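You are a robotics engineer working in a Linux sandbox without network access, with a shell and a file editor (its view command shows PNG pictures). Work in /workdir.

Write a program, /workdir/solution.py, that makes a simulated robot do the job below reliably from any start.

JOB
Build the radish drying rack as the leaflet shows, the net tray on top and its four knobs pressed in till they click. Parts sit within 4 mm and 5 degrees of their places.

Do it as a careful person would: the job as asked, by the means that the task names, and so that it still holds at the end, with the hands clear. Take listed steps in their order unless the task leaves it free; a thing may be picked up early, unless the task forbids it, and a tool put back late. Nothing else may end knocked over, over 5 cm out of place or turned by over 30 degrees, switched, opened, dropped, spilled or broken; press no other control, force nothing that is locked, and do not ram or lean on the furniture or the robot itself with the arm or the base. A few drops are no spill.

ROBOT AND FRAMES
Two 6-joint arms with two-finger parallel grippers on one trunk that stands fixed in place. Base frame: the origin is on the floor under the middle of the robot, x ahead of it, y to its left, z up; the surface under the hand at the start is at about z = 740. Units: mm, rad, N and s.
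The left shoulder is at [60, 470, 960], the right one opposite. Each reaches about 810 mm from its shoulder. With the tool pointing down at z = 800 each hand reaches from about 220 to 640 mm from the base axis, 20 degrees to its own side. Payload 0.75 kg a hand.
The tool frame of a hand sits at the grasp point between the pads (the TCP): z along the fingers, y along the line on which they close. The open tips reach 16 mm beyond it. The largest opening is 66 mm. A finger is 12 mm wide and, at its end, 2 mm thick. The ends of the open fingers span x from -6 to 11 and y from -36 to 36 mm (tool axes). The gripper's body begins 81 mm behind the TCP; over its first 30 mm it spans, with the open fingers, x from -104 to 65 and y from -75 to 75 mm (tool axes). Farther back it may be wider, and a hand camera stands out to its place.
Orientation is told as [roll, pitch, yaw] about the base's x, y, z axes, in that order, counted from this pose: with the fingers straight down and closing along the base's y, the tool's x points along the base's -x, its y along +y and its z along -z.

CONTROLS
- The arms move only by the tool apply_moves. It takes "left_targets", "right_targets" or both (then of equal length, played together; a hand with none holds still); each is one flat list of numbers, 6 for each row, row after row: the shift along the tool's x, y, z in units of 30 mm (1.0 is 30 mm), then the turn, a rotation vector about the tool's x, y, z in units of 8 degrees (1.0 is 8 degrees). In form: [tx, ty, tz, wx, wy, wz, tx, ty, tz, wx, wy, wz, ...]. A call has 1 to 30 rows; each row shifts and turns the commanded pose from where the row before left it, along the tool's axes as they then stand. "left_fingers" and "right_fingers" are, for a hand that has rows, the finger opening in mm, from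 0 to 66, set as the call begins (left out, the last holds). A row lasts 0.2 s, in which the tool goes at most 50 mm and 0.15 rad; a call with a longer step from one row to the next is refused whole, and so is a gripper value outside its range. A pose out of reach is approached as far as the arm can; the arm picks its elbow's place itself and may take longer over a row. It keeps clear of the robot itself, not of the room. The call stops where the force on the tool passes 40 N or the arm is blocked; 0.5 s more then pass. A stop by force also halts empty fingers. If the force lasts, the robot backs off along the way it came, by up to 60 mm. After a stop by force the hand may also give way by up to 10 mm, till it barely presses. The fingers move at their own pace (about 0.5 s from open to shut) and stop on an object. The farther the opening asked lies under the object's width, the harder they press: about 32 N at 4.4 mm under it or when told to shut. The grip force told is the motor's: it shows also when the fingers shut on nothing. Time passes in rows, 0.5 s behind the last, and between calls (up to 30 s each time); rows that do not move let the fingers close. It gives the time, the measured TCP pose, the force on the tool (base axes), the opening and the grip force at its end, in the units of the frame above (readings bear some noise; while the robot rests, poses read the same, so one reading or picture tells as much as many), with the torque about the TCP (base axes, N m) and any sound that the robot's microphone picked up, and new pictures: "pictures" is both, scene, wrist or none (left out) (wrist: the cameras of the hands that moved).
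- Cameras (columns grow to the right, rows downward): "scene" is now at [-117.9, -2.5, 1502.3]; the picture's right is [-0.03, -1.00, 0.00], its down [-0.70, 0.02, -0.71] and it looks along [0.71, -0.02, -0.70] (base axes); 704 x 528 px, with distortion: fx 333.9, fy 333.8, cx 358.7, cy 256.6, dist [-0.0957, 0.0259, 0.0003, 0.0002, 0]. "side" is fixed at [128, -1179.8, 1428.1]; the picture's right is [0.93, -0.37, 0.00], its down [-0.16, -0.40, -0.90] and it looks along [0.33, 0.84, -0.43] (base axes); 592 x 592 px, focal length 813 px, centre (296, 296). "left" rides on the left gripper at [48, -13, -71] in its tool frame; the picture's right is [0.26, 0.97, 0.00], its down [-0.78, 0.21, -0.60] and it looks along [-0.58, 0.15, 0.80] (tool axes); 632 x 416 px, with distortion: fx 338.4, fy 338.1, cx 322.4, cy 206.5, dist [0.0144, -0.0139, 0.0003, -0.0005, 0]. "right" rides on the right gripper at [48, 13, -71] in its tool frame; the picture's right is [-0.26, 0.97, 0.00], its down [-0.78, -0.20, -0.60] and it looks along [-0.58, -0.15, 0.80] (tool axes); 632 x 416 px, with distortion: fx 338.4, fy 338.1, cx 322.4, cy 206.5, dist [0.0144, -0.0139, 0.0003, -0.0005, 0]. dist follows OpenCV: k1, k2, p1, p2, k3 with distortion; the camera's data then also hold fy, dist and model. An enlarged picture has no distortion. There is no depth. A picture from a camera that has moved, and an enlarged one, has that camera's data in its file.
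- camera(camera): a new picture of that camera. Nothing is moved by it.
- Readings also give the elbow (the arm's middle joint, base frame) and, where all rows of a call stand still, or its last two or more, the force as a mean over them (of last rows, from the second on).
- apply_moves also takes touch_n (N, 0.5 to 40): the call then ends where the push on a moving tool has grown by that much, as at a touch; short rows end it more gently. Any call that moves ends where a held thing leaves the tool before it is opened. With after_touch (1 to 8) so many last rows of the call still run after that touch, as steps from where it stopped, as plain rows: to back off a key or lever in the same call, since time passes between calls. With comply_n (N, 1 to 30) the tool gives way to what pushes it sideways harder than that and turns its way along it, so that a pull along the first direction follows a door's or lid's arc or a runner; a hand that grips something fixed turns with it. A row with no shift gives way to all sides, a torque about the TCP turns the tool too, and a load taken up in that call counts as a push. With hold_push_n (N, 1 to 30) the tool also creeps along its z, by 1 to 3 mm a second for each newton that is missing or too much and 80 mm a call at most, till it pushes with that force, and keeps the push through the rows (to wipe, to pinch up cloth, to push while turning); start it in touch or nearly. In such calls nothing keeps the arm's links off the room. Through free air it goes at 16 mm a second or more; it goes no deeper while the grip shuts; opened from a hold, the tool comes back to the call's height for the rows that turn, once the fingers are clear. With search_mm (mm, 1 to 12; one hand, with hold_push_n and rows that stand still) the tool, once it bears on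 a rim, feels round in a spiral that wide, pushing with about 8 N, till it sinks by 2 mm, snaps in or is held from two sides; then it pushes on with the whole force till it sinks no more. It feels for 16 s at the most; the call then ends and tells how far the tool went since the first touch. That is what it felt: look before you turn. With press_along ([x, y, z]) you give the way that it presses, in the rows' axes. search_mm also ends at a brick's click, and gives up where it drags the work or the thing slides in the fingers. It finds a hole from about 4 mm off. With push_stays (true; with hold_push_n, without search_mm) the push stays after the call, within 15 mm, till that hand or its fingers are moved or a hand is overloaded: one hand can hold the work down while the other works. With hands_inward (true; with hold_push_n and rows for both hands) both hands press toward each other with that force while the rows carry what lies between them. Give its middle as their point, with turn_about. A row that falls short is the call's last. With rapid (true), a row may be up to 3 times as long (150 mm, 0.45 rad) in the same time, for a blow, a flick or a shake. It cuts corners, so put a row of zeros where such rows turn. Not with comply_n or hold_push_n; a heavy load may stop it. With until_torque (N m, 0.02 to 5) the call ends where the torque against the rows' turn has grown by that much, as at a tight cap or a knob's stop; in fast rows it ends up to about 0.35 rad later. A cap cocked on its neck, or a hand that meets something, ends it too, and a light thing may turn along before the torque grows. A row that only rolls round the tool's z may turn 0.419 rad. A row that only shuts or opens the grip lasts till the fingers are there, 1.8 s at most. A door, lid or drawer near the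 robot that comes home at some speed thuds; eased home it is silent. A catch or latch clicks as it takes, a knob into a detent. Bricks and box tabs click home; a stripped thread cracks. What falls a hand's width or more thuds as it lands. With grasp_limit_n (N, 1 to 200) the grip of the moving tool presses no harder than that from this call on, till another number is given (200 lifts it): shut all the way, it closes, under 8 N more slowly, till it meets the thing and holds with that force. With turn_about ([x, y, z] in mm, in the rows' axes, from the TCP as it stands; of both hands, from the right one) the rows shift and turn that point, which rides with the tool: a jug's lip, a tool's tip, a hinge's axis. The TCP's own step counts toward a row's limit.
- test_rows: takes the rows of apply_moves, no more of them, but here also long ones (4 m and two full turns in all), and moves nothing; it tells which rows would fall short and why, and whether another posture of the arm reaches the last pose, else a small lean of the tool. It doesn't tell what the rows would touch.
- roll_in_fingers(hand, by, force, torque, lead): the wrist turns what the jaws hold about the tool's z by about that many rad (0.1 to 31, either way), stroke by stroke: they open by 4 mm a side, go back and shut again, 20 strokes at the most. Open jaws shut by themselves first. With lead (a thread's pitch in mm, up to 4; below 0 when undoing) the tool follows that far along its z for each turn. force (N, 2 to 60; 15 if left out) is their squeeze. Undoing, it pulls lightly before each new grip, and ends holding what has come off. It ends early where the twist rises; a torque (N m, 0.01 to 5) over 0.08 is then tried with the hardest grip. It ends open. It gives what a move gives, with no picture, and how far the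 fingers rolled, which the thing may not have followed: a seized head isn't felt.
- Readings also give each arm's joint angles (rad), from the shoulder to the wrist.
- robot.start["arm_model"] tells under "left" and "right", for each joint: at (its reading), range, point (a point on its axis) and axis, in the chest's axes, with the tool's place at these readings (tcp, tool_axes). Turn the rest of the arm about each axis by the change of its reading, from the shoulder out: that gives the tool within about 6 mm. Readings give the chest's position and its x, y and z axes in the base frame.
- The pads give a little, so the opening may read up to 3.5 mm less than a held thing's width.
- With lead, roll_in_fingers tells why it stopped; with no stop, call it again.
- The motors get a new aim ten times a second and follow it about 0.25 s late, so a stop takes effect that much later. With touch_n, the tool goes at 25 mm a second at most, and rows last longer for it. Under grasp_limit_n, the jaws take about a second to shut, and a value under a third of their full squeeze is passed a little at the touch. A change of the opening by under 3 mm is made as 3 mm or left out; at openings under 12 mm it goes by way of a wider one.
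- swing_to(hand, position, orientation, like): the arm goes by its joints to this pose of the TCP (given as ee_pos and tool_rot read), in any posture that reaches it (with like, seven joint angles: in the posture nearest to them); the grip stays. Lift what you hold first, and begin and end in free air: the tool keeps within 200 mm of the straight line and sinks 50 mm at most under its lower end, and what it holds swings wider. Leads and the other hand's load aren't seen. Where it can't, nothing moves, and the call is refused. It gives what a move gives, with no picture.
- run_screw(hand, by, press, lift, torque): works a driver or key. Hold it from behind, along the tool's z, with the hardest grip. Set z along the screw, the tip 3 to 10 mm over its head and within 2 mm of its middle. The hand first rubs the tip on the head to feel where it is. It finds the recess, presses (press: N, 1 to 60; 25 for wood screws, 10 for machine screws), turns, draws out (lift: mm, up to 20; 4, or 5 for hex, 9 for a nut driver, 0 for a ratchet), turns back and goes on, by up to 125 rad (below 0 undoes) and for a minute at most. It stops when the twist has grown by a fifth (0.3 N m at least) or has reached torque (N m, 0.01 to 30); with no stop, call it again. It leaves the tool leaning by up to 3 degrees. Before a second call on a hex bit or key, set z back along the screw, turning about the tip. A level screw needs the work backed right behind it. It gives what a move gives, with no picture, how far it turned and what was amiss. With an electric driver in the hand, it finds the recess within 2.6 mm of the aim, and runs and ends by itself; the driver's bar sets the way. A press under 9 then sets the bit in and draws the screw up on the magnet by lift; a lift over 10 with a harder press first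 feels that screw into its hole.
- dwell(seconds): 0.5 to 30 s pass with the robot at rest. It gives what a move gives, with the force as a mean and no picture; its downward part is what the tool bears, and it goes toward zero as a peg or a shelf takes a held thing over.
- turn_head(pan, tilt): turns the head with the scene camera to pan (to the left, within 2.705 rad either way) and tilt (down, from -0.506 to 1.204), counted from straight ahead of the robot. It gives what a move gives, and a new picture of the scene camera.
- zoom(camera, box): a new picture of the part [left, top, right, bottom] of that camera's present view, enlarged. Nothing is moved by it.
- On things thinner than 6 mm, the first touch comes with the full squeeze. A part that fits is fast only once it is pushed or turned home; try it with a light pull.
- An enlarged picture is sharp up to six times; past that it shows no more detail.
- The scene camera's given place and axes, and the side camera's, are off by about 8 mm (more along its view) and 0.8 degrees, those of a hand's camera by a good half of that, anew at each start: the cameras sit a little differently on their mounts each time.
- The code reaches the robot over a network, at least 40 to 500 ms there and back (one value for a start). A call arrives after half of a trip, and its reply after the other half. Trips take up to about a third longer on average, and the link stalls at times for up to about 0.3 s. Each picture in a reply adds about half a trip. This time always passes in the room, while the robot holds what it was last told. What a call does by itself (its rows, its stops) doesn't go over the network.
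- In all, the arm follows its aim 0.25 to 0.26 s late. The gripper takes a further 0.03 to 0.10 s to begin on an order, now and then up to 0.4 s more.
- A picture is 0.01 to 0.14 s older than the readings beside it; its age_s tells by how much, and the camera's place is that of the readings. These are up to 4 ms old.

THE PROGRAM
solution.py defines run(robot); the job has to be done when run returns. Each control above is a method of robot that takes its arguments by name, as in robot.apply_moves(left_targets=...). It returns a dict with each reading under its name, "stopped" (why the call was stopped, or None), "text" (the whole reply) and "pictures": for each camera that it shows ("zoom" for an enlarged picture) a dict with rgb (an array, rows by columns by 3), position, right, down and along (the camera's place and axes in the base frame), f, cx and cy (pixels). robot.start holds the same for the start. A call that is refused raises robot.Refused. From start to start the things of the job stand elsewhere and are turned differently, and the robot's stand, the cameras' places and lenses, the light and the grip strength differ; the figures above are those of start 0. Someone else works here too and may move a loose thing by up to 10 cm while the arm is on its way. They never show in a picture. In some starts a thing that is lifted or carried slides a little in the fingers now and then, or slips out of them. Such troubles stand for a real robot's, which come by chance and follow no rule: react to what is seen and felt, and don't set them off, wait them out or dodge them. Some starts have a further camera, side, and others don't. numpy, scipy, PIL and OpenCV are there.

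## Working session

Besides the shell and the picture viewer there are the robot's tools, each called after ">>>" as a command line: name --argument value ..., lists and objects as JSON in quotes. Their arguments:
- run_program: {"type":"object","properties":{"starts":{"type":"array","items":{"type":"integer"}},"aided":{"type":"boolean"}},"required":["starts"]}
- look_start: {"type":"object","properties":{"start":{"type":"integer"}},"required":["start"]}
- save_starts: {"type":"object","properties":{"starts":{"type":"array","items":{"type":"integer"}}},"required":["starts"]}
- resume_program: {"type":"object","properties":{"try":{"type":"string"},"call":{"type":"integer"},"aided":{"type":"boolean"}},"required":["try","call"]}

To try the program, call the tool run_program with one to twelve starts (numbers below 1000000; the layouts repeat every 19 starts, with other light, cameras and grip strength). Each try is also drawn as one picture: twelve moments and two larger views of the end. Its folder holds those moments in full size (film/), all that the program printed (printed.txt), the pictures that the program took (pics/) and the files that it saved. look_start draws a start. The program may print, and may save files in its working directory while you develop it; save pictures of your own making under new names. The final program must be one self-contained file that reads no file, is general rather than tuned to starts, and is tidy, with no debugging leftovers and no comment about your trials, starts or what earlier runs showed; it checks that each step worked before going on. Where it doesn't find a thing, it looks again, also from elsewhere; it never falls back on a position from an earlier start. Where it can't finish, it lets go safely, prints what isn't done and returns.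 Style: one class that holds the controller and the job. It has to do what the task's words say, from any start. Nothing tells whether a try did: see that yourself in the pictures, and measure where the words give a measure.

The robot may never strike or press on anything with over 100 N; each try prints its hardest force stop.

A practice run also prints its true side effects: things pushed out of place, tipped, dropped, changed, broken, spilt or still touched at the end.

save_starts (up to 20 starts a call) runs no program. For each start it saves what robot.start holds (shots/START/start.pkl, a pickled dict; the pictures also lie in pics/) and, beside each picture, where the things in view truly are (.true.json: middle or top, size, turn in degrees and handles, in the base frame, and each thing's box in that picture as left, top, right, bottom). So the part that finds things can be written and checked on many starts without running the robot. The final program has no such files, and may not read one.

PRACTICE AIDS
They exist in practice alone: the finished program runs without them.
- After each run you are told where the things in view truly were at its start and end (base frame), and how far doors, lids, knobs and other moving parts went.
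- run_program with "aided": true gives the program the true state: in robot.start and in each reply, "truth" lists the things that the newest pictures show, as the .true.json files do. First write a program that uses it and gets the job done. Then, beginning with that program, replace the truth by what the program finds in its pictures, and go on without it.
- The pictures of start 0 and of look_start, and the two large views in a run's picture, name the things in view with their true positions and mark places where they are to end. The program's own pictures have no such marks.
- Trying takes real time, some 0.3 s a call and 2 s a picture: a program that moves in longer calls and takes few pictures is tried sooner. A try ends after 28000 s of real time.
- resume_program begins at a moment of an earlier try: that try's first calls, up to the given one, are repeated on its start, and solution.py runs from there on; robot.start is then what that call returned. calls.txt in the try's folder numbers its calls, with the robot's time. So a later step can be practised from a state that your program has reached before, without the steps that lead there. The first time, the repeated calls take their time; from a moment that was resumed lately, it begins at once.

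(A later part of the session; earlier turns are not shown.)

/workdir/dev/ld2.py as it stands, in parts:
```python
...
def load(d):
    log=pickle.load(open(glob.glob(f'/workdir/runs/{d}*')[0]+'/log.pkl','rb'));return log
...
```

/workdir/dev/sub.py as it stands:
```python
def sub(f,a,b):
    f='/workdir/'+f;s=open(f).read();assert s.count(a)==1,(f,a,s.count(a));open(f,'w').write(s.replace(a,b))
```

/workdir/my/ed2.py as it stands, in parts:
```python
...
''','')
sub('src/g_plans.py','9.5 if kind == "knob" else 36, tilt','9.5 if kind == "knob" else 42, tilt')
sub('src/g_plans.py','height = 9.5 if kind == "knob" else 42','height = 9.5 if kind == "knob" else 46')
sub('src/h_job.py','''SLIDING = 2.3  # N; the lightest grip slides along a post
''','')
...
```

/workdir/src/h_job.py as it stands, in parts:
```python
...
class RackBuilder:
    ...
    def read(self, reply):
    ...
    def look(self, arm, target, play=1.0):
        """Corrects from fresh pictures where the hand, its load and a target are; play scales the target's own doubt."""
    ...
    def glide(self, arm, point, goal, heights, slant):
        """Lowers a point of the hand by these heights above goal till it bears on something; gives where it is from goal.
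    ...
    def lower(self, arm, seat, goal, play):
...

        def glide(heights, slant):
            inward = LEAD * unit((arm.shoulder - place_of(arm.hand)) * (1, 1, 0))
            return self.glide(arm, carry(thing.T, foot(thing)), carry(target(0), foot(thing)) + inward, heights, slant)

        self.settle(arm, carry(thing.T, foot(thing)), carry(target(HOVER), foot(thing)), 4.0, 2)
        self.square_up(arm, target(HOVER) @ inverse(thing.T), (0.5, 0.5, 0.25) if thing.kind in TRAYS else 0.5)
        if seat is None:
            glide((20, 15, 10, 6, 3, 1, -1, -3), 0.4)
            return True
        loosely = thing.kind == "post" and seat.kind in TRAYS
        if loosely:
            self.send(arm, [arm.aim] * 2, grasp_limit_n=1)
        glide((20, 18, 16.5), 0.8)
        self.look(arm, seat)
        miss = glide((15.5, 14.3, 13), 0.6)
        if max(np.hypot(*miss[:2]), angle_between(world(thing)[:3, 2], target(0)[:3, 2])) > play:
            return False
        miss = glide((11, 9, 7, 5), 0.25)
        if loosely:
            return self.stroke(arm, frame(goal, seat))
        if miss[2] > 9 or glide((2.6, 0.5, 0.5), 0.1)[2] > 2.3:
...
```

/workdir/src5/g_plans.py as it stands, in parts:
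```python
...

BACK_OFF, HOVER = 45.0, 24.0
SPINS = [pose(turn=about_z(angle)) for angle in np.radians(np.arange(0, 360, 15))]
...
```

```bash
cd /workdir; cat src/e_arms.py; cat > my/dip.py <<'E'
import pickle,glob,re,numpy as np,sys
out=[]
for D in sorted(glob.glob('runs/07[01]*')):
    L=pickle.load(open(D+'/log.pkl','rb'));lines=open(D+'/dbg.txt').read().split('\n');kind=''
    for j,l in enumerate(lines):
        m=re.search(r'MOVE (\w+)',l)
        if m: kind=m[1]
        m=re.search(r'\[(\d+) .*square n=(\d+)',l)
        if m and int(m[2]) and 'settle' in lines[j-1]:
            b,n=int(m[1]),int(m[2]);h='left' if 'left_targets' in L[b][1] else 'right'
            a=b-n
            while h+'_ee_pos' not in L[a][2]: a-=1
            z0=L[a][2][h+'_ee_pos'][2];zs=[L[i][2][h+'_ee_pos'][2]-z0 for i in range(b-n+1,b+1)]
            off=float(re.search(r'off \S+ \S+ (\S+)',lines[j-1])[1])
            out.append((round(min(zs)+off,1),kind,D[5:],b,np.round(zs,1).tolist(),off,np.round(L[b][2][h+'_joint angles'],2).tolist()))
out.sort();print(len(out))
for o in out[:22]: print(o)
print(np.percentile([o[0] for o in out],[1,5,25,50,75,95]))
E
python my/dip.py
```

```text
# ---------------------------------------------------------------- arms and hands

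UPPER_ARM, UPPER_BEND, FOREARM, HAND_LENGTH = 305.86, 0.196, 300.0, 199.8
JOINT_LOW = np.array([-1.9, -1.5, 0.6, -2.6, 0.22, -2.98])
JOINT_HIGH = np.array([1.9, 1.22, 2.95, 2.6, 2.12, 2.98])
FRICTION = np.array([1.5, 4.5, 6.0, 2.0, 2.0, 2.0]) / 1000  # how far an aim runs ahead of its joint, unloaded
STIFFNESS = np.array([230, 230, 230, 45, 45, 45]) * 1e3  # N mm per rad
LINK_WEIGHTS = np.array([10.9, 11.0, 5.15])  # N, as if at the elbow, the wrist and the TCP
EASY_LOAD = 13.2e3  # N mm; with an eighth more the shoulder can no longer lift
SHIFT_GRID = np.array(list(itertools.product(range(-4, 5), repeat=3)), float)
ERROR_SPREAD = np.r_[np.full(6, 0.05), spread(12, 1.2), spread(1, 0.3)]
MOUNTS = {"left": (48, -12.7, -70, -0.544, -0.4181, 1.2642),
          "right": (48, 12.7, -70, -0.4479, -0.5822, 1.7592)}
HAND_BODY = [block((-28, 28), (-75, 75), (-115, -78), DARK), block((-112, 0), (-32, 32), (-160, -86), DARK),
             hull([(x, y, z) for x, z in ((25, -70), (57, -66), (66, -78), (25, -115)) for y in (-26, 26)], DARK),
             block((-38, 38), (-45, 45), (-225, -110), DARK)]


def finger_shape(side):
    blade = [(x, y, 16.2) for x in (-1.55, 8.36) for y in (0, 2)]
    blade += [(x, y, -39.7) for x, y in ((21.1, 5.46), (19.67, 26.3), (-21.43, 5.46), (-20.43, 26.3))]
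    knuckle = [(x, y, z) for y in (5.5, 30)
               for x, z in ((19.6, -36.7), (28.6, -45.7), (32.6, -53.7), (29.6, -65), (-22.4, -39.7), (-30.4, -65))]
    return shape([], [hull(np.multiply(blade, (1, side, 1)), DARK)], [hull(np.multiply(knuckle, (1, side, 1)), DARK)])


def make_arm(name):
    """An arm: its joints as read (q) and as commanded (aim), its errors, and the nodes of its hand."""
    side = 1 if name == "left" else -1
    hand = frame(np.eye(4))
    return SimpleNamespace(
        name=name, side=side, shoulder=np.array([60.0, 470 * side, 960]), hand=hand, held=None, fumbled=False,
        q=None, aim=None, way=np.zeros(6), sag=np.zeros(6), width=66.0, force=np.zeros(3),
        errors=np.zeros(18), slack=np.eye(4), sightings=[], camera=frame(twist(np.array(MOUNTS[name])), hand),
        body=frame(np.eye(4), hand, shape(hidden=HAND_BODY), kind="hand"),
        fingers=[frame(np.eye(4), hand, finger_shape(s), kind="finger") for s in (-1, 1)])


def elbow_and_wrist(q):
    upper, fore = q[1] + UPPER_BEND, q[1] + q[2]
    elbow = UPPER_ARM * np.array([np.sin(upper), 0, np.cos(upper)])
    return np.array([elbow, elbow + FOREARM * np.array([np.sin(fore), 0, np.cos(fore)])]) @ about_z(q[0]).T


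def forward(q):
    """The tool's pose, seen from the shoulder."""
    R = about_z(q[0]) @ about_y(q[1] + q[2]) @ about_z(q[3]) @ about_y(q[4]) @ about_z(q[5])
    return pose(elbow_and_wrist(q)[1] + HAND_LENGTH * R[:, 2], R)


def backward(T):
    """The joints for a tool pose seen from the shoulder, elbow up; None if it lies too far."""
    wrist = T[:3, 3] - HAND_LENGTH * T[:3, 2]
    out, span = np.hypot(*wrist[:2]), np.linalg.norm(wrist)
    cosine = (UPPER_ARM ** 2 + span ** 2 - FOREARM ** 2) / (2 * UPPER_ARM * span)
    if cosine > 1:
        return None
    upper = np.arctan2(out, wrist[2]) - np.arccos(cosine)
    fore = np.arctan2(out - UPPER_ARM * np.sin(upper), wrist[2] - UPPER_ARM * np.cos(upper))
    M = (about_z(bearing(wrist)) @ about_y(fore)).T @ T[:3, :3]
    return np.array([bearing(wrist), upper - UPPER_BEND, fore - upper + UPPER_BEND, np.arctan2(M[1, 2], M[0, 2]),
                     np.arccos(np.clip(M[2, 2], -1, 1)), np.arctan2(M[2, 1], -M[2, 0])])


def jacobian(q):
    """How the tool shifts and turns, in base axes, with each joint."""
    T = forward(q)
    moved = [forward(q + step) for step in 1e-5 * np.eye(6)]
    return 1e5 * np.array([np.r_[M[:3, 3] - T[:3, 3], rotation_vector(M[:3, :3] @ T[:3, :3].T)] for M in moved]).T


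def modelled_pose(arm, q, errors):
    """Where the hand truly is at these readings, given the errors of the joints, the base and the tool."""
    return shifted(twist(errors[6:12]) @ forward(q + errors[:6]) @ twist(errors[12:]), arm.shoulder)


def hand_pose(arm, q):
    return modelled_pose(arm, q, arm.errors) @ arm.slack


def keep_pose(arm):
    """Takes the hand's pose as it was just seen to be the true one for the readings near by."""
    arm.slack = inverse(modelled_pose(arm, arm.q, arm.errors)) @ arm.hand.T


def joints_for(arm, T, margin=0.0):
    """The readings that truly put the hand at T; None if they lie beyond the limits less a margin."""
    errors = arm.errors
    q = backward(inverse(twist(errors[6:12])) @ shifted(T, -arm.shoulder) @ inverse(twist(errors[12:]) @ arm.slack))
    if q is None:
        return None
    q = wrap(q - errors[:6])
    return q if np.all((q > JOINT_LOW + margin) & (q < JOINT_HIGH - margin)) else None


def learn_errors(arm):
    """Fits the arm's errors to the poses in which its camera has seen the hand."""
    def misses(x):
        return np.concatenate([untwist(inverse(modelled_pose(arm, q, x * ERROR_SPREAD)) @ T) / doubt
                               for q, T, doubt in arm.sightings] + [x])

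    arm.errors = least_squares(misses, arm.errors / ERROR_SPREAD, loss="soft_l1", f_scale=2.5, max_nfev=12).x * ERROR_SPREAD


def shoulder_load(q, load):
    """The torque on the shoulder from the weight of the arm, and of a load that has its pose in the hand."""
    T, outward = forward(q), about_z(q[0])[:, 0]
    torque = LINK_WEIGHTS @ np.vstack([elbow_and_wrist(q), T[:3, 3]]) @ outward
    return torque + (WEIGHTS[load.kind] * carry(T, load.T[:3, 3]) @ outward if load else 0)


def friction(arm, q):
    """The joints' friction at q; the shoulder's grows with its load."""
    return FRICTION + (0, 0.26 * shoulder_load(q, arm.held) / STIFFNESS[1], 0, 0, 0, 0)


def aim_for(arm, q):
    """The aims that bring the joints to q, on the way that they are going."""
    return q + FRICTION + friction(arm, q) * (arm.way - 1) + arm.sag


def give_way(way, step, band):
    """What joints do when their aims step: how far they move, and how far they then pull against their friction."""
    strain = way * band + step
    return strain - np.clip(strain, -band, band), np.clip(strain / band, -1, 1)


def shift_for(arm, q, way, point, goal, height_weight, caution):
    """The shift of the command that brings a point of the hand nearest to goal, whichever joints stick.

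    The more caution, the less the shift differs from the way to goal itself.
    """
    here = carry(hand_pose(arm, q), point)
    motion = 1e5 * np.array([carry(hand_pose(arm, q + step), point) - here for step in 1e-5 * np.eye(6)])
    steps = np.linalg.inv(jacobian(q))[:, :3].T
    best = miss = goal - here
    bands = np.outer((0.75, 1.25), friction(arm, q))
    for size in (4.5, 1.2, 0.3):
        shifts = best + size * SHIFT_GRID
        cost = (caution * (shifts - miss) ** 2).sum(1)
        for band in bands:
            cost += (((give_way(way, shifts @ steps, band)[0] @ motion - miss) * (1, 1, height_weight)) ** 2).sum(1)
        best = shifts[cost.argmin()]
    return best


def leaning(heading, tilt, roll=0.0):
    """A tool that points down and leans its tips toward heading, the camera behind them; degrees of tilt and roll."""
    return about_z(heading) @ about_y(np.pi - np.radians(tilt)) @ about_z(np.radians(roll))


def rows_between(aims):
    """The rows of apply_moves that take the commanded pose through these joint aims."""
    poses = [forward(aim) for aim in aims]
    steps = [untwist(inverse(A) @ B) for A, B in zip(poses, poses[1:])]
    return np.array(steps) / np.r_[np.full(3, 30), np.full(3, np.radians(8))]


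def joint_line(start, end, step=38.0, eased=True):
    """Joint vectors from start (left out) to end, with the tool going step mm a row at most."""
    A, B = forward(start), forward(end)
    length = max(np.abs(end - start)[:3].max() * 400, np.linalg.norm(B[:3, 3] - A[:3, 3]))
    count = int(max(length / step, np.abs(end - start).max() / 0.12)) + 1
    while True:
        share = np.arange(count + 1) / count
        share = 0.2 * share + 0.4 * (1 - np.cos(np.pi * share)) if eased else share
        path = start + np.outer(share, end - start)
        rows = rows_between(path)
        excess = max(np.linalg.norm(rows[:, :3], axis=1).max() * 30 / step, np.linalg.norm(rows[:, 3:], axis=1).max() / 0.88)
        if excess <= 1:
            return list(path[1:])
        count = int(count * excess) + 1


226
(-16.0, 'net', '071_start114', 585, [-15.9, -8.9, 0.1, 1.0], -0.1, [0.86, 0.76, 0.0, 0.81, 0.46, 1.22, 2.28])
(-9.8, 'post', '071_start110', 443, [-9.3, 8.6, 3.5, -4.1], -0.5, [0.73, 0.72, 0.0, 0.96, 0.07, 1.0, -0.04])
(-9.4, 'knob', '071_start114', 639, [-10.9, -6.2, -1.6], 1.5, [0.82, 0.75, 0.0, 0.86, -0.8, 1.66, -1.45])
(-9.1, 'slatted', '071_start110', 362, [-9.4, -0.8, 2.9, -3.9], 0.3, [0.96, 0.85, 0.0, 0.89, -0.35, 1.27, -1.79])
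(-9.0, 'post', '071_start107', 137, [-6.2, 6.2, 4.3], -2.8, [0.63, 0.87, 0.0, 0.98, -0.07, 0.81, 0.07])
(-8.4, 'post', '071_start107', 351, [-7.3, -4.3, -5.5, 7.7], -1.1, [0.64, 0.8, 0.0, 0.79, -0.08, 1.06, 0.07])
(-8.3, 'net', '071_start105', 487, [-7.2, -5.2, 3.0], -1.1, [0.91, 0.7, 0.0, 0.82, 0.08, 1.46, -0.7])
(-8.2, 'post', '071_start108', 469, [-8.9, 0.8, 0.2, -2.4], 0.7, [0.87, 0.87, 0.0, 0.8, -0.05, 0.72, 0.09])
(-7.8, 'slatted', '070_start100', 412, [-7.0, 4.7], -0.8, [1.0, 0.77, 0.0, 0.98, -0.05, 1.31, -0.64])
(-7.7, 'slatted', '071_start107', 309, [-4.5, 0.2, 0.0], -3.2, [0.73, 0.85, 0.0, 0.83, 0.01, 1.44, 0.67])
(-7.5, 'post', '071_start107', 211, [-7.3, 2.9, -3.7], -0.2, [0.65, 0.98, 0.0, 0.83, -0.0, 0.76, 0.15])
(-7.4, 'post', '071_start107', 422, [-0.4, 7.4], -7.0, [0.66, 0.78, 0.0, 0.94, -0.03, 0.71, 0.17])
(-6.8, 'net', '071_start103', 479, [-7.6, -5.6], 0.8, [0.94, 0.67, 0.0, 0.91, -0.3, 1.28, -2.23])
(-6.8, 'slatted', '071_start103', 295, [-8.6, -4.0], 1.8, [0.86, 0.6, 0.0, 1.27, 0.04, 1.28, 2.51])
(-6.8, 'slatted', '071_start106', 292, [-8.0, -3.4], 1.2, [0.92, 0.77, 0.0, 1.1, 0.56, 0.79, -0.92])
(-6.6, 'knob', '071_start110', 661, [-2.7], -3.9, [0.4, 0.91, 0.0, 0.92, 1.47, 1.37, 1.35])
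(-6.5, 'slatted', '071_start101', 302, [-4.6, 1.6, 2.9], -1.9, [0.9, 0.74, 0.0, 1.09, 0.31, 1.0, 2.24])
(-6.4, 'net', '071_start107', 514, [-5.6, 3.5], -0.8, [0.84, 0.71, 0.0, 0.82, -0.2, 1.35, -2.3])
(-6.4, 'post', '071_start104', 212, [-0.3, -6.5], 0.1, [0.7, 0.84, 0.0, 1.03, -0.0, 0.97, 0.22])
(-6.4, 'slatted', '070_start94', 302, [-6.7, -5.4, 1.3, 1.8], 0.3, [0.72, 0.77, 0.0, 0.95, 0.05, 1.38, 0.68])
(-6.3, 'post', '071_start103', 183, [-0.7, -4.2], -2.1, [0.75, 0.88, 0.0, 0.98, 0.07, 0.82, -0.15])
(-6.3, 'post', '071_start110', 150, [-7.3, -0.2], 1.0, [0.81, 0.85, 0.0, 1.02, -0.25, 0.89, 0.73])
[-9.325 -7.25  -4.3   -2.1   -0.8    0.6  ]
```

```bash
cd /workdir; grep -H "!!!.*slipped" runs/*/dbg.txt | sed 's/dbg.txt://; s/runs\///; s/ < .*travel<\([a-z_]*\).*/ travel \1/' | cut -c1-150; ls runs | wc -l; ls runs/*/dbg.txt | wc -l; cat my/r1.py
```

```text
037_start45/[352 598s] !!! the post slipped out of the right hand travel leave
063_start92/[111 318s] !!! the knob slipped out of the left hand travel leave
068_start89/[482 1118s] !!! the post slipped out of the left hand < send<hand_view<look<look<move<move<fill_corner
069_start89/[89 281s] !!! the knob slipped out of the left hand travel leave
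069_start89/[805 1620s] !!! the knob slipped out of the left hand travel leave
069_start96/[290 639s] !!! the post slipped out of the right hand < send<slide<lift<lift<move<move<lay_aside
069_start96/[537 1064s] !!! the slatted tray slipped out of the left hand travel leave
071_start105/[572 1062s] !!! the knob slipped out of the left hand travel leave
071_start111/[279 578s] !!! the slatted tray slipped out of the left hand travel leave
071_start111/[296 610s] !!! the slatted tray slipped out of the left hand travel leave
135
112
# offline rehearsal of the planning, with perfect arms and no pictures
import sys;sys.path.insert(0,'/workdir/dev')
import lib
from lib import *
lib.aim_for=lambda arm,q:q
class Fake:
    Refused=KeyboardInterrupt
    def __init__(s,r): s.start=r
class R(RackBuilder):
    def send(s,arm,aims,opening=None,**k):
        arm.aim=arm.q=aims[-1].copy();arm.hand.T=hand_pose(arm,arm.q);s.rows+=len(aims);arm.force=np.zeros(3)
        if opening is not None: arm.width=opening or (WIDTHS[s.cur.kind]-1)
    def slide(s,arm,point,goal,*a):
        s.send(arm,[s.reach(arm,shifted(arm.hand.T,goal-carry(arm.hand.T,point)))])
    def bear(s,*a): pass
    def look(s,*a): s.snapped=True
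    def see_neighbours(s,*a): pass
    def hand_view(s,*a): pass
    def check_hold(s,*a): return 1
    def see_lean(s,*a): return 0
    def calibrate(s):
        s.park(*s.arms);s.calibrated=True
        for arm in s.arms:
            tray=min(of_kind(s.things,*TRAYS),key=lambda t:np.linalg.norm(place_of(t)-arm.shoulder));n=0
            heading = bearing(place_of(tray) - arm.shoulder);near = max(0.0, np.linalg.norm((place_of(tray) - arm.shoulder)[:2]) - 500)
            for ahead,height,turn,tilt,roll in TRAY_LOOKOUTS: n+=s.visit(arm,pose(place_of(tray)+about_z(heading)@(ahead-near,0,height),leaning(heading+turn,tilt,roll)))
            s.out.append(f'cal{n}');s.park(arm)
    def survey(s):
        s.park(*s.arms);s.awkward=[k for k in of_kind(s.things,'knob','post') if k.parent is None];s.surveyed=True
    def move(s,plan,seat,goal):
        if plan.cost==np.inf: return super().move(plan,seat,goal)
        s.cur=plan.thing;tag=plan.thing.kind[0]+('' if seat else '@%.0f,%.0f'%tuple(goal[:2,3]))
        T=best_leaving(plan.arm,plan.thing.kind,plan.hold,world(frame(goal,seat)),s.points(plan.thing))[1];L=part(plan.thing.kind,plan.hold)
        M=[shoulder_load(joints_for(plan.arm,X),L)/1000 for X in (world(plan.thing)@inverse(plan.hold),T)]
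        s.out.append(f'{tag}:{plan.arm.name[0].upper()}{plan.cost:.1f}'+(f'({M[0]:.1f}>{M[1]:.1f})' if max(M)>13.3 else ''))
        try: super().move(plan,seat,goal)
        except RuntimeError as e: s.out.append(f'!!{e}');raise
    def seize(s,arm,t,h):
        s.cur=t
        if t.kind==TRAYS[0]: s.out.append('d%.0f,%.0f,%.0f>%.0f,%.0f,%.0f:'%(*t.T[:2,3],np.degrees(bearing(t.T[:,0]))%180,*s.site[:2,3],np.degrees(bearing(s.site[:,0]))%180)+arm.name[0])
        return super().seize(arm,t,h)
    def press(s,k):
        try: super().press(k)
        except RuntimeError as e: s.out.append(f'!!{e}');raise
for n in map(int,sys.argv[1:]):
    d=glob.glob(f'/workdir/runs/02[23]_start{19+n%19}')[0];b=R(Fake(pickle.load(open(d+'/log.pkl','rb'))[0][2]))
    st=pickle.load(open(d+'/state.pkl','rb'));st.pop('unchecked');st.pop('clicks',0);b.__dict__.update(st);b.out=[];b.rows=0;t0=time.time()
    tt=of_kind(shot(n%19)[1],'knob');off=np.mean([place_of(k) for k in of_kind(b.things,'knob')],0)-np.mean([place_of(k) for k in tt],0)
    for a in b.arms: a.errors[6:8]=off[:2];a.hand.T=hand_pose(a,a.q)
    if n>=19:
        rng=np.random.default_rng(n)
        for _ in range(300):
            t=rng.choice([t for t in b.things if t.parent is None and t.kind!='board']);T=t.T;a=rng.uniform(0,7);t.T=shifted(pose(T[:3,3],about_z(rng.uniform(-.3,.3))@T[:3,:3]),rng.uniform(40,100)*np.array([np.cos(a),np.sin(a),0]))
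            P=skins([t]);c=((P[:,:2]-PLAN[0,0])/4).astype(int).clip(0,np.array(b.table.shape)-1)
            if KDTree(b.points(t)[:,:2]).query(P[:,:2])[0].min()>15 and b.table[c[:,0],c[:,1]].all() and min(np.linalg.norm(place_of(t)-a.shoulder) for a in b.arms)<740: b.out.append(f'moved {t.kind} {place_of(t)[:2].round()}');break
            t.T=T
    b.work();print(n,f'{time.time()-t0:.0f}s',b.rows,*b.out,flush=True)
    pickle.dump((b.things,b.fence,b.arms),open(f'/tmp/end{n}.pkl','wb'))
    im=np.full((800,1600,3),255,np.uint8);im[np.kron(b.table,np.ones((4,4)))[:790,:1600].nonzero()]=230
    for P,c in ((b.fence,(255,0,0)),(skins(b.things),(0,0,0))):
        for p in P: cv2.circle(im,(int(p[1]+800),int(p[0]-170)),1,c,-1)
    cv2.imwrite(f'/workdir/my/plan_{n}.png',cv2.resize(im[::-1,::-1],None,fx=.5,fy=.5,interpolation=cv2.INTER_AREA))
```

```bash
cd /workdir; cat > my/sl.py <<'E'
import glob,re,numpy as np,collections
C=collections.Counter()
for f in sorted(glob.glob('runs/06[3-9]*/dbg.txt')+glob.glob('runs/07*/dbg.txt')):
    kind='';out=[]
    for l in open(f):
        m=re.search(r'MOVE (\w+).* (\S+) ->',l)
        if m: kind=m[1]+('L' if m[1]=='post' and float(m[2])<753 else '');C[kind]+=1
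        m=re.search(r'\[(\d+) .*look.* hold (.*) a=([\d.]+)/',l)
        if m:
            v=np.array(m[2].split(),float)
            if np.linalg.norm(v[:3])>2.0 or np.abs(v[3:]).max()>2.5: out.append(f'{m[1]} {kind} [{m[2]}] a={m[3]}')
        if 'slipped' in l: out.append(l.split()[0]+' SLIP '+kind)
    if out: print(f.split('/')[1],' | '.join(out[:8]))
print(C)
E
python my/sl.py
```

```text
063_start88 856 knob [0.8 -0.2 -3.2 0.0 1.4 -0.0] a=0.66
063_start89 851 post [1.4 0.0 1.7 -0.0 0.2 0.0] a=0.43 | 908 post [3.0 0.0 3.1 0.0 -0.1 -0.0] a=0.82 | 984 post [1.9 -0.0 3.5 0.1 0.1 -0.1] a=0.61
063_start90 362 post [-0.8 0.0 0.2 0.3 4.4 -0.1] a=0.84 | 634 slatted [0.0 0.2 3.0 0.7 0.2 0.2] a=0.94 | 823 post [1.0 0.1 2.0 0.0 -0.3 0.0] a=0.80 | 937 post [1.4 0.1 1.6 0.0 -0.7 -0.0] a=0.76 | 1140 knob [-2.2 0.3 4.3 -0.1 1.6 -0.2] a=0.61
063_start91 212 post [-0.7 -0.0 0.2 -0.2 3.6 0.1] a=0.88 | 301 post [-0.7 -0.1 0.1 -0.3 3.3 0.1] a=0.82 | 423 post [-0.8 0.1 0.6 0.1 3.7 -0.1] a=0.74 | 720 post [-1.3 0.1 0.7 -0.0 5.0 0.0] a=0.82 | 779 post [-0.9 0.1 0.2 0.2 4.3 -0.1] a=0.79 | 822 post [1.3 0.2 2.4 -0.1 -2.6 0.1] a=0.75 | 839 post [-1.4 -0.1 -2.3 0.1 2.1 -0.1] a=0.76 | 1172 post [0.8 0.2 3.2 -0.4 -1.9 0.2] a=0.45
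063_start92 [111 SLIP knob | 181 knob [1.6 0.4 -1.5 -0.3 1.0 0.9] a=0.84 | 788 knob [-1.0 -0.1 2.4 -0.1 -0.2 -0.4] a=0.66 | 881 knob [1.3 1.7 -0.4 -0.1 0.1 -0.8] a=0.69
068_start89 177 post [0.8 -0.1 3.3 -0.3 -0.1 0.0] a=0.81 | 295 post [-0.0 0.6 -13.6 0.8 -13.5 -0.4] a=0.56 | 304 post [4.0 -0.5 -1.2 -1.1 -11.5 0.2] a=0.65 | [482 SLIP postL | 516 postL [0.7 -0.0 1.0 -0.0 -3.8 -0.2] a=0.82 | 1418 postL [0.5 0.1 3.2 -0.2 -1.9 -1.0] a=0.80
068_start91 274 post [0.2 -0.0 -0.2 0.1 -2.6 -0.0] a=0.82
069_start88 60 knob [0.7 -0.6 -1.8 0.1 0.2 0.6] a=0.85 | 163 post [0.4 -0.1 -0.4 -0.5 -3.1 0.1] a=0.78 | 229 post [-0.8 0.3 -2.3 -0.3 0.2 0.1] a=0.77
069_start89 [89 SLIP knob | 341 post [0.9 -0.2 -0.7 -0.9 -4.4 0.3] a=0.67 | 643 knob [0.2 1.8 -1.0 -0.2 0.1 -0.3] a=0.74 | [805 SLIP knob
069_start91 393 post [0.3 0.2 2.8 -0.3 -0.8 0.2] a=0.52
069_start94 132 post [0.5 3.6 -1.0 -0.9 -0.1 0.4] a=0.81 | 186 post [0.7 2.7 -0.6 1.0 -0.1 -0.3] a=0.86 | 301 slatted [0.5 -0.1 3.0 -0.4 -0.1 0.3] a=0.90 | 338 post [0.8 3.8 -1.5 1.5 -0.2 -0.5] a=0.96 | 400 post [-0.3 3.8 -0.4 1.9 -0.6 -0.4] a=0.77 | 423 post [-1.3 -1.3 -2.2 -0.6 0.2 0.2] a=0.04 | 542 post [-0.9 0.1 0.8 0.3 -3.3 -0.2] a=0.58 | 570 net [1.5 0.1 6.3 -0.6 0.0 0.1] a=0.95
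069_start95 113 knob [-0.6 -2.1 -0.8 0.4 -0.0 -0.0] a=0.89
069_start96 258 post [1.0 -0.6 -1.8 -0.9 -0.4 0.2] a=0.72 | [290 SLIP postL | [537 SLIP slatted
069_start97 138 knob [-0.6 -5.8 0.1 1.5 -0.5 -2.0] a=0.31 | 524 post [-1.6 -2.0 0.0 -0.3 0.2 0.2] a=0.85 | 574 post [0.5 0.3 2.8 0.2 -0.2 -0.2] a=0.70 | 661 post [-0.2 -2.6 -0.1 0.1 -0.4 -0.0] a=0.63
069_start98 299 post [0.1 -1.0 1.8 -0.4 -0.3 0.4] a=0.79
070_start94 296 slatted [0.2 -0.1 2.5 -0.6 -0.1 0.2] a=0.94
070_start99 95 knob [2.2 -0.1 -4.1 0.2 -7.6 0.6] a=0.52
071_start103 279 slatted [0.0 -0.3 4.4 -1.2 0.9 0.0] a=0.96
071_start105 [572 SLIP knob | 694 knob [1.1 -1.4 -2.6 -0.3 0.2 -0.4] a=0.83
071_start108 645 knob [-3.2 0.1 -0.1 -0.0 0.2 0.2] a=0.64
071_start111 [279 SLIP slatted | [296 SLIP slatted | 524 net [0.8 0.0 0.5 -0.2 2.9 -0.0] a=0.76
071_start114 345 slatted [0.0 0.0 4.5 1.0 0.4 0.2] a=0.91
Counter({'post': 330, 'knob': 229, 'slatted': 41, 'postL': 34, 'net': 29})
```

```bash
cd /workdir; python - <<'E'
import sys;sys.path.insert(0,'dev')
from sub import sub
sub('src/g_plans.py','BACK_OFF, HOVER = 45.0, 24.0','BACK_OFF, HOVER = 45.0, 30.0')
sub('src/h_job.py','glide((20, 15, 10, 6, 3, 1, -1, -3), 0.4)','glide((22, 15, 10, 6, 3, 1, -1, -3), 0.4)')
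sub('src/h_job.py','glide((20, 18, 16.5), 0.8)','glide((24, 20, 18, 16.5), 0.8)')
E
cat dev/lib.py | head -20; python build.py; (python my/r1.py 0 1 2 3 4 5 6 7 8 9 > /tmp/ra.txt 2>&1 & python my/r1.py 10 11 12 13 14 15 16 17 18 > /tmp/rb.txt 2>&1; wait); cat /tmp/ra.txt /tmp/rb.txt | grep -v "^The rack is built" | sed 's/p:[LR][0-4]\.[0-9] //g' | cut -c1-220
```

```text
import glob,time,pickle,json,sys
import os
for _p in sorted(glob.glob(os.environ.get('SRC','/workdir/src')+'/*.py')): exec(compile(open(_p).read(),_p,'exec'))
np.set_printoptions(precision=2,suppress=True,linewidth=170)
def draw(view,groups,scale=2):
    im=cv2.resize(view.rgb.clip(0,255).astype(np.uint8),None,fx=scale,fy=scale,interpolation=cv2.INTER_CUBIC)
    for g in groups:
        if g.view is not view: continue
        ok=(g.weight>0)&(np.abs(edge_gaps(g))<1.3) if hasattr(g,'weight') else np.ones(len(g.points),bool)
        for p,o in zip(edge_pixels(g),ok):
            cv2.circle(im,tuple(int(x) for x in np.round(((p+.5)*scale-.5)*16)),14 if scale<3 else 24,(0,255,0) if o else (255,0,255),-1,cv2.LINE_AA,4)
    return im
def mont(ims,n,path,scale=1):
    h=max(i.shape[0] for i in ims);w=max(i.shape[1] for i in ims)
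    ims=[np.pad(i,((0,h-i.shape[0]),(0,w-i.shape[1]),(0,0))) for i in ims]
    while len(ims)%n: ims.append(ims[0]*0)
    m=np.vstack([np.hstack(ims[i:i+n]) for i in range(0,len(ims),n)])
    if scale!=1: m=cv2.resize(m,None,fx=scale,fy=scale,interpolation=cv2.INTER_AREA if scale<1 else cv2.INTER_CUBIC)
    cv2.imwrite(path,m[...,::-1])
def truth_things(T):
2055 lines
Still running in the background as job /tmp/bash_jobs.1000/58b78c8bbc5b (pid 14589).
```

```bash
cd /workdir; cat build.py; python - <<'E'
import ast,re,collections
s=open('solution.py').read()
for i,l in enumerate(s.split('\n'),1):
    if len(l)>120: print(i,len(l),l.strip()[:100])
t=ast.parse(s)
names=collections.Counter(re.findall(r'[A-Za-z_]\w*',s))
for n in ast.walk(t):
    if isinstance(n,ast.FunctionDef) and names[n.name]<2: print('unused fn',n.name)
    if isinstance(n,ast.FunctionDef):
        body=ast.get_source_segment(s,n)
        for a in n.args.args:
            if len(re.findall(r'\b'+a.arg+r'\b',body))<2 and a.arg!='self': print('unused arg',n.name,a.arg)
        for x in ast.walk(n):
            if isinstance(x,ast.Name) and isinstance(x.ctx,ast.Store) and x.id!='_' and len(re.findall(r'\b'+x.id+r'\b',body))<2: print('unused var',n.name,x.id)
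for n in t.body:
    if isinstance(n,ast.Assign):
        for x in ast.walk(n):
            if isinstance(x,ast.Name) and isinstance(x.ctx,ast.Store) and names[x.id]<2: print('unused const',x.id)
print([n.name for n in ast.walk(t) if isinstance(n,ast.FunctionDef) and not ast.get_docstring(n)])
E
```

```text
import sys,glob
parts=sorted(glob.glob('/workdir/src/*.py'))
s=''.join(open(p).read() for p in parts)
for extra in sys.argv[1:]: s+='\n\n'+open(f'/workdir/dev/{extra}.py').read()
open('/workdir/solution.py','w').write(s.rstrip('\n')+'\n')
compile(s,'solution.py','exec');print(len(s.splitlines()),'lines')
276 121 spans = [(np.array([(0, 0), tile["rgb"].shape[1::-1]]) - (tile["cx"], tile["cy"])) * f / tile["f"] f
707 122 return best_outline([(wood, (115, 73), (105, 63)), (floor, (92, 50), 0), (-0.4 * wood, (148, 106), (
795 121 """The trays of these kinds and the boards, last seen at these poses, with the posts and knobs that 
940 124 arm.errors = least_squares(misses, arm.errors / ERROR_SPREAD, loss="soft_l1", f_scale=2.5, max_nfev=
1007 125 excess = max(np.linalg.norm(rows[:, :3], axis=1).max() * 30 / step, np.linalg.norm(rows[:, 3:], axis
1032 121 """The least gap between the arm at q, with its load, and the points or the table; if low, the tips 
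1133 121 ways = [(0, 9.5 if kind == "knob" else 42, tilt) for tilt in (-38, -33, -25, -12, 0, 12, 25, 33, 39,
1138 122 [pinch(carry(T, middle * UP), bearing(T[:, 2]) + np.radians(skew) + flip, tilt, WIDTHS[kind] / 2 - 2
1220 124 return [pose(start[:3, 3] + share * shift, about_z(share * turn) @ start[:3, :3]) for share in np.li
1274 124 return [corner for two in (corners[:2], corners[2:]) for corner in sorted(two, key=lambda c: -carry(
1586 121 """Corrects from fresh pictures where the hand, its load and a target are; play scales the target's 
1596 125 free.append((target, play * spread((0.6, 0.6, 0.4), (0.4, 0.4, 0.3) if target.kind in TRAYS else (1.
1671 122 """Lowers a point of the hand by these heights above goal till it bears on something; gives where it
1965 127 if self.lay_aside(thing, [world(tray) @ pose(c) for c in corners], self.things, min(plan.cost - 2, 2
unused fn __init__
['inverse', 'rotation', 'rotation_vector', 'about_z', 'about_y', 'untwist', 'shifted', 'unit', 'wrap', 'bearing', 'world', 'lineage', 'place_of', 'block', 'camera_pose', 'sight_rays', 'inside', 'edge_pixels', 'edge_gaps', 'tray_shape', 'post_shape', 'knob_shape', 'board_shape', 'of_kind', 'skins', 'top_tray', 'is_lying', 'grown', 'seek_board', 'finger_shape', 'elbow_and_wrist', 'hand_pose', 'posture_cost', 'run', 'take', 'edges', 'with_posts', 'misses', 'gap', '__init__', 'read', 'reach', 'points', 'set_fingers', 'make_way', 'hand_view', 'turn_head', 'missing', 'plan', 'back_off', 'move', 'target', 'glide']
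```

```bash
cat /tmp/bash_jobs.1000/58b78c8bbc5b/stdout | tail -22
```

```text
    cv2.imwrite(path,m[...,::-1])
def truth_things(T):
2055 lines
0 70s 2004 cal7 cal7 d562,88,165>520,85,75:l k@290,120:L3.1 s:L0.9 n:R4.0(11.0>13.5) k:L3.2 k:L2.7 k:R2.8 k:L3.1
1 49s 2038 cal7 cal6 d594,-52,73>560,-80,105:r k@370,-160:R0.8 s:L6.3(13.4>14.2) n:R1.8 k:L3.7 k:R3.1 k:R3.5 k:R2.7
2 32s 2138 cal7 cal7 d479,-39,95>440,-35,90:r k@310,140:L1.0 k@410,-640:R1.1 s:L1.7 p:L2.2(13.4>8.8) n:R1.1 k:L2.7 k:L2.7 k:R2.6 k:L5.7
3 46s 2099 cal7 cal7 d467,98,5>480,70,165:l k@390,-240:R2.8 s:L0.9 n:R2.7 k:L3.3 k:L2.8 k:R2.9 k:R3.2
4 86s 2077 cal7 cal7 d514,-13,163>460,25,90:l k@370,200:L1.9 k@430,360:L8.2 s:L1.0 n:R1.8 k:L2.8 k:L2.9 k:R2.7 k:R4.4
5 60s 2093 cal7 cal7 d561,33,42>500,25,90:r k@330,-280:R1.0 k@310,140:L1.0 s:L1.2 n:R2.0 k:L2.8 k:L4.2 k:R2.8 k:R3.0
6 130s 2093 cal7 cal7 k@410,-660:R0.9 k@450,-560:R0.8 d557,28,2>460,-20,90:r s:L1.7 n:R1.2 k:L3.6 k:R3.0 k:R2.6 k:R2.6
7 46s 2037 cal7 cal7 d507,34,107>480,25,90:l k@310,100:L1.0 k@450,-560:R10.2(13.3>10.8) s:L1.3 n:R1.8 k:L3.3 k:L3.8 k:R2.8 k:R2.6
8 62s 1995 cal7 cal7 d495,62,143>440,70,90:l k@390,700:L1.1 s:L0.9 n:R2.6 k:L2.8 k:L2.6 k:R2.9 k:R2.7
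9 71s 2138 cal7 cal7 d574,97,123>520,40,90:l k@310,100:L1.7 s:L1.5(12.5>13.3) n:R2.5 k:L3.1 k:L2.8 k:R3.0 k:L2.9
10 87s 2099 cal7 cal7 d458,-82,88>480,-50,105:r k@310,160:L0.8 k@350,-180:R1.0 s:L1.9(11.8>13.4) n:R1.4 k:L2.8 k:L3.2 k:R3.0 k:R2.9
11 57s 1933 cal7 cal7 d524,-103,100>480,-125,90:r s:L4.1(12.6>13.9) n:R0.8 k:L2.9 k:L3.6 k:R3.3 k:R3.0
12 34s 2060 cal7 cal7 d546,69,21>500,25,75:l k@310,120:L1.3 s:L1.4 n:R2.1 k:L2.9 k:L2.6 k:R3.2 k:L3.7
13 50s 2001 cal7 cal7 d575,182,71>520,220,90:l k@350,180:L1.0 s:L0.8 n:L11.4(14.8>9.2) k:L3.9 k:L2.8 k:L3.6 k:R2.9
14 52s 2224 cal7 cal7 d580,63,19>500,55,165:l k@290,140:L2.6 k@410,660:L2.0 k@450,560:L4.6 p:R2.5(10.8>13.4) s:L1.2 n:R3.1(9.2>13.6) k:L2.9 k:L2.6 k:R2.9 k:L3.7
15 112s 2231 cal7 cal7 k@310,-140:R0.9 k@350,200:L0.8 k@390,-700:R1.4 d562,-121,1>480,-80,105:r s:L2.8(12.1>13.6) n:R0.9 k:L2.8 k:R3.3 k:R2.8 k:R2.9
16 51s 2126 cal7 cal7 d516,180,175>460,115,60:l k@290,120:L1.5 k@350,220:L3.2 k@350,740:L1.6 s:L0.8 n:R4.0(10.4>13.7) k:L3.3 k:L4.4 k:L3.5 k:L2.8
17 36s 1919 cal7 cal7 d532,-29,81>460,-35,90:r k@390,240:L0.9 s:L2.0 n:R1.2 k:L2.7 k:L3.0 k:R2.7 k:R4.1
18 50s 2157 cal7 cal7 k@410,-660:R1.3 s:L2.3 k@450,380:L8.2 k@450,560:L9.7 n:R1.3 k:L2.8 k:L2.8 k:R2.9 k:L6.2
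```

```bash
cd /workdir; (SRC=/workdir/src5 python my/r1.py 13 1 0 > /tmp/ra.txt 2>&1 & SRC=/workdir/src5 python my/r1.py 11 16 14 > /tmp/rb.txt 2>&1; wait); cat /tmp/ra.txt /tmp/rb.txt | grep -v "^The rack is built" | sed 's/p:[LR][0-4]\.[0-9] //g' | cut -c1-220; grep -hE "MOVE (net|slat)|site" runs/07[01]*/dbg.txt | awk '{ if ($3=="site") printf "\n site %s %s %s:", $4,$5,$7; else printf " %s %s %s", $4,$13,$15}'
```

```text
13 47s 2001 cal7 cal7 d575,182,71>520,220,90:l k@350,180:L1.0 s:L0.8 n:L11.4(14.8>9.2) k:L3.9 k:L2.8 k:L3.6 k:R2.9
1 45s 2011 cal7 cal6 d594,-52,73>560,-80,105:r k@370,-160:R0.8 s:L6.2(13.4>14.2) n:R1.8 k:L3.7 k:R3.1 k:R3.5 k:R2.7
0 69s 1997 cal7 cal7 d562,88,165>520,85,75:l k@290,120:L3.1 s:L0.9 n:R4.0(11.0>13.5) k:L3.2 k:L2.7 k:R2.8 k:L3.1
11 52s 1926 cal7 cal7 d524,-103,100>480,-125,90:r s:L4.1(12.6>13.9) n:R0.8 k:L2.9 k:L3.6 k:R3.3 k:R3.0
16 45s 2122 cal7 cal7 d516,180,175>460,115,60:l k@290,120:L1.5 k@350,220:L3.2 k@350,740:L1.6 s:L0.8 n:R4.0(10.4>13.7) k:L3.2 k:L4.4 k:L3.4 k:L2.8
14 47s 2019 cal7 cal7 d580,63,19>500,70,75:l k@410,660:L2.8 s:L0.9 n:R3.8(8.5>13.4) k:L2.9 k:L2.8 k:R2.8 k:R4.8

 site 440.0 25.0 90:
 site 440.0 25.0 90: slatted left 0.9 net right 1.7
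 site 460.0 10.0 90: slatted left 1.3 slatted left 1.6 net right 1.8
 site 460.0 -5.0 90: slatted left 1.8 net right 1.5
 site 440.0 -50.0 90: slatted left 2.9 net right 1.3
 site 440.0 -35.0 90: slatted left 1.6 net right 1.2
 site 440.0 25.0 90: slatted left 1.1 net right 1.8
 site 460.0 -50.0 90: slatted left 1.8 net right 1.2
 site 440.0 85.0 90: slatted left 0.9 slatted left 1.3 net right 2.7
 site 440.0 25.0 90: slatted left 1.1 net right 1.8
 site 460.0 -5.0 90:
 site 460.0 -5.0 90: slatted left 1.4 net right 1.5
 site 440.0 -125.0 90:
 site 440.0 -125.0 90: slatted left 3.1 net right 0.8
 site 480.0 10.0 0: slatted left 1.1 slatted left 1.1 net right 1.8
 site 440.0 160.0 90: slatted left 0.8 net right 5.8
 site 440.0 70.0 90: slatted left 0.7 net right 2.1
 site 480.0 -80.0 105: slatted left 2.7 net right 0.9
 site 440.0 115.0 75: slatted left 0.7 slatted left 0.8 slatted left 1.3 net right 2.7
 site 440.0 -50.0 90: slatted left 2.0 net right 1.0
 site 440.0 70.0 90: slatted left 0.8 net right 2.2
```

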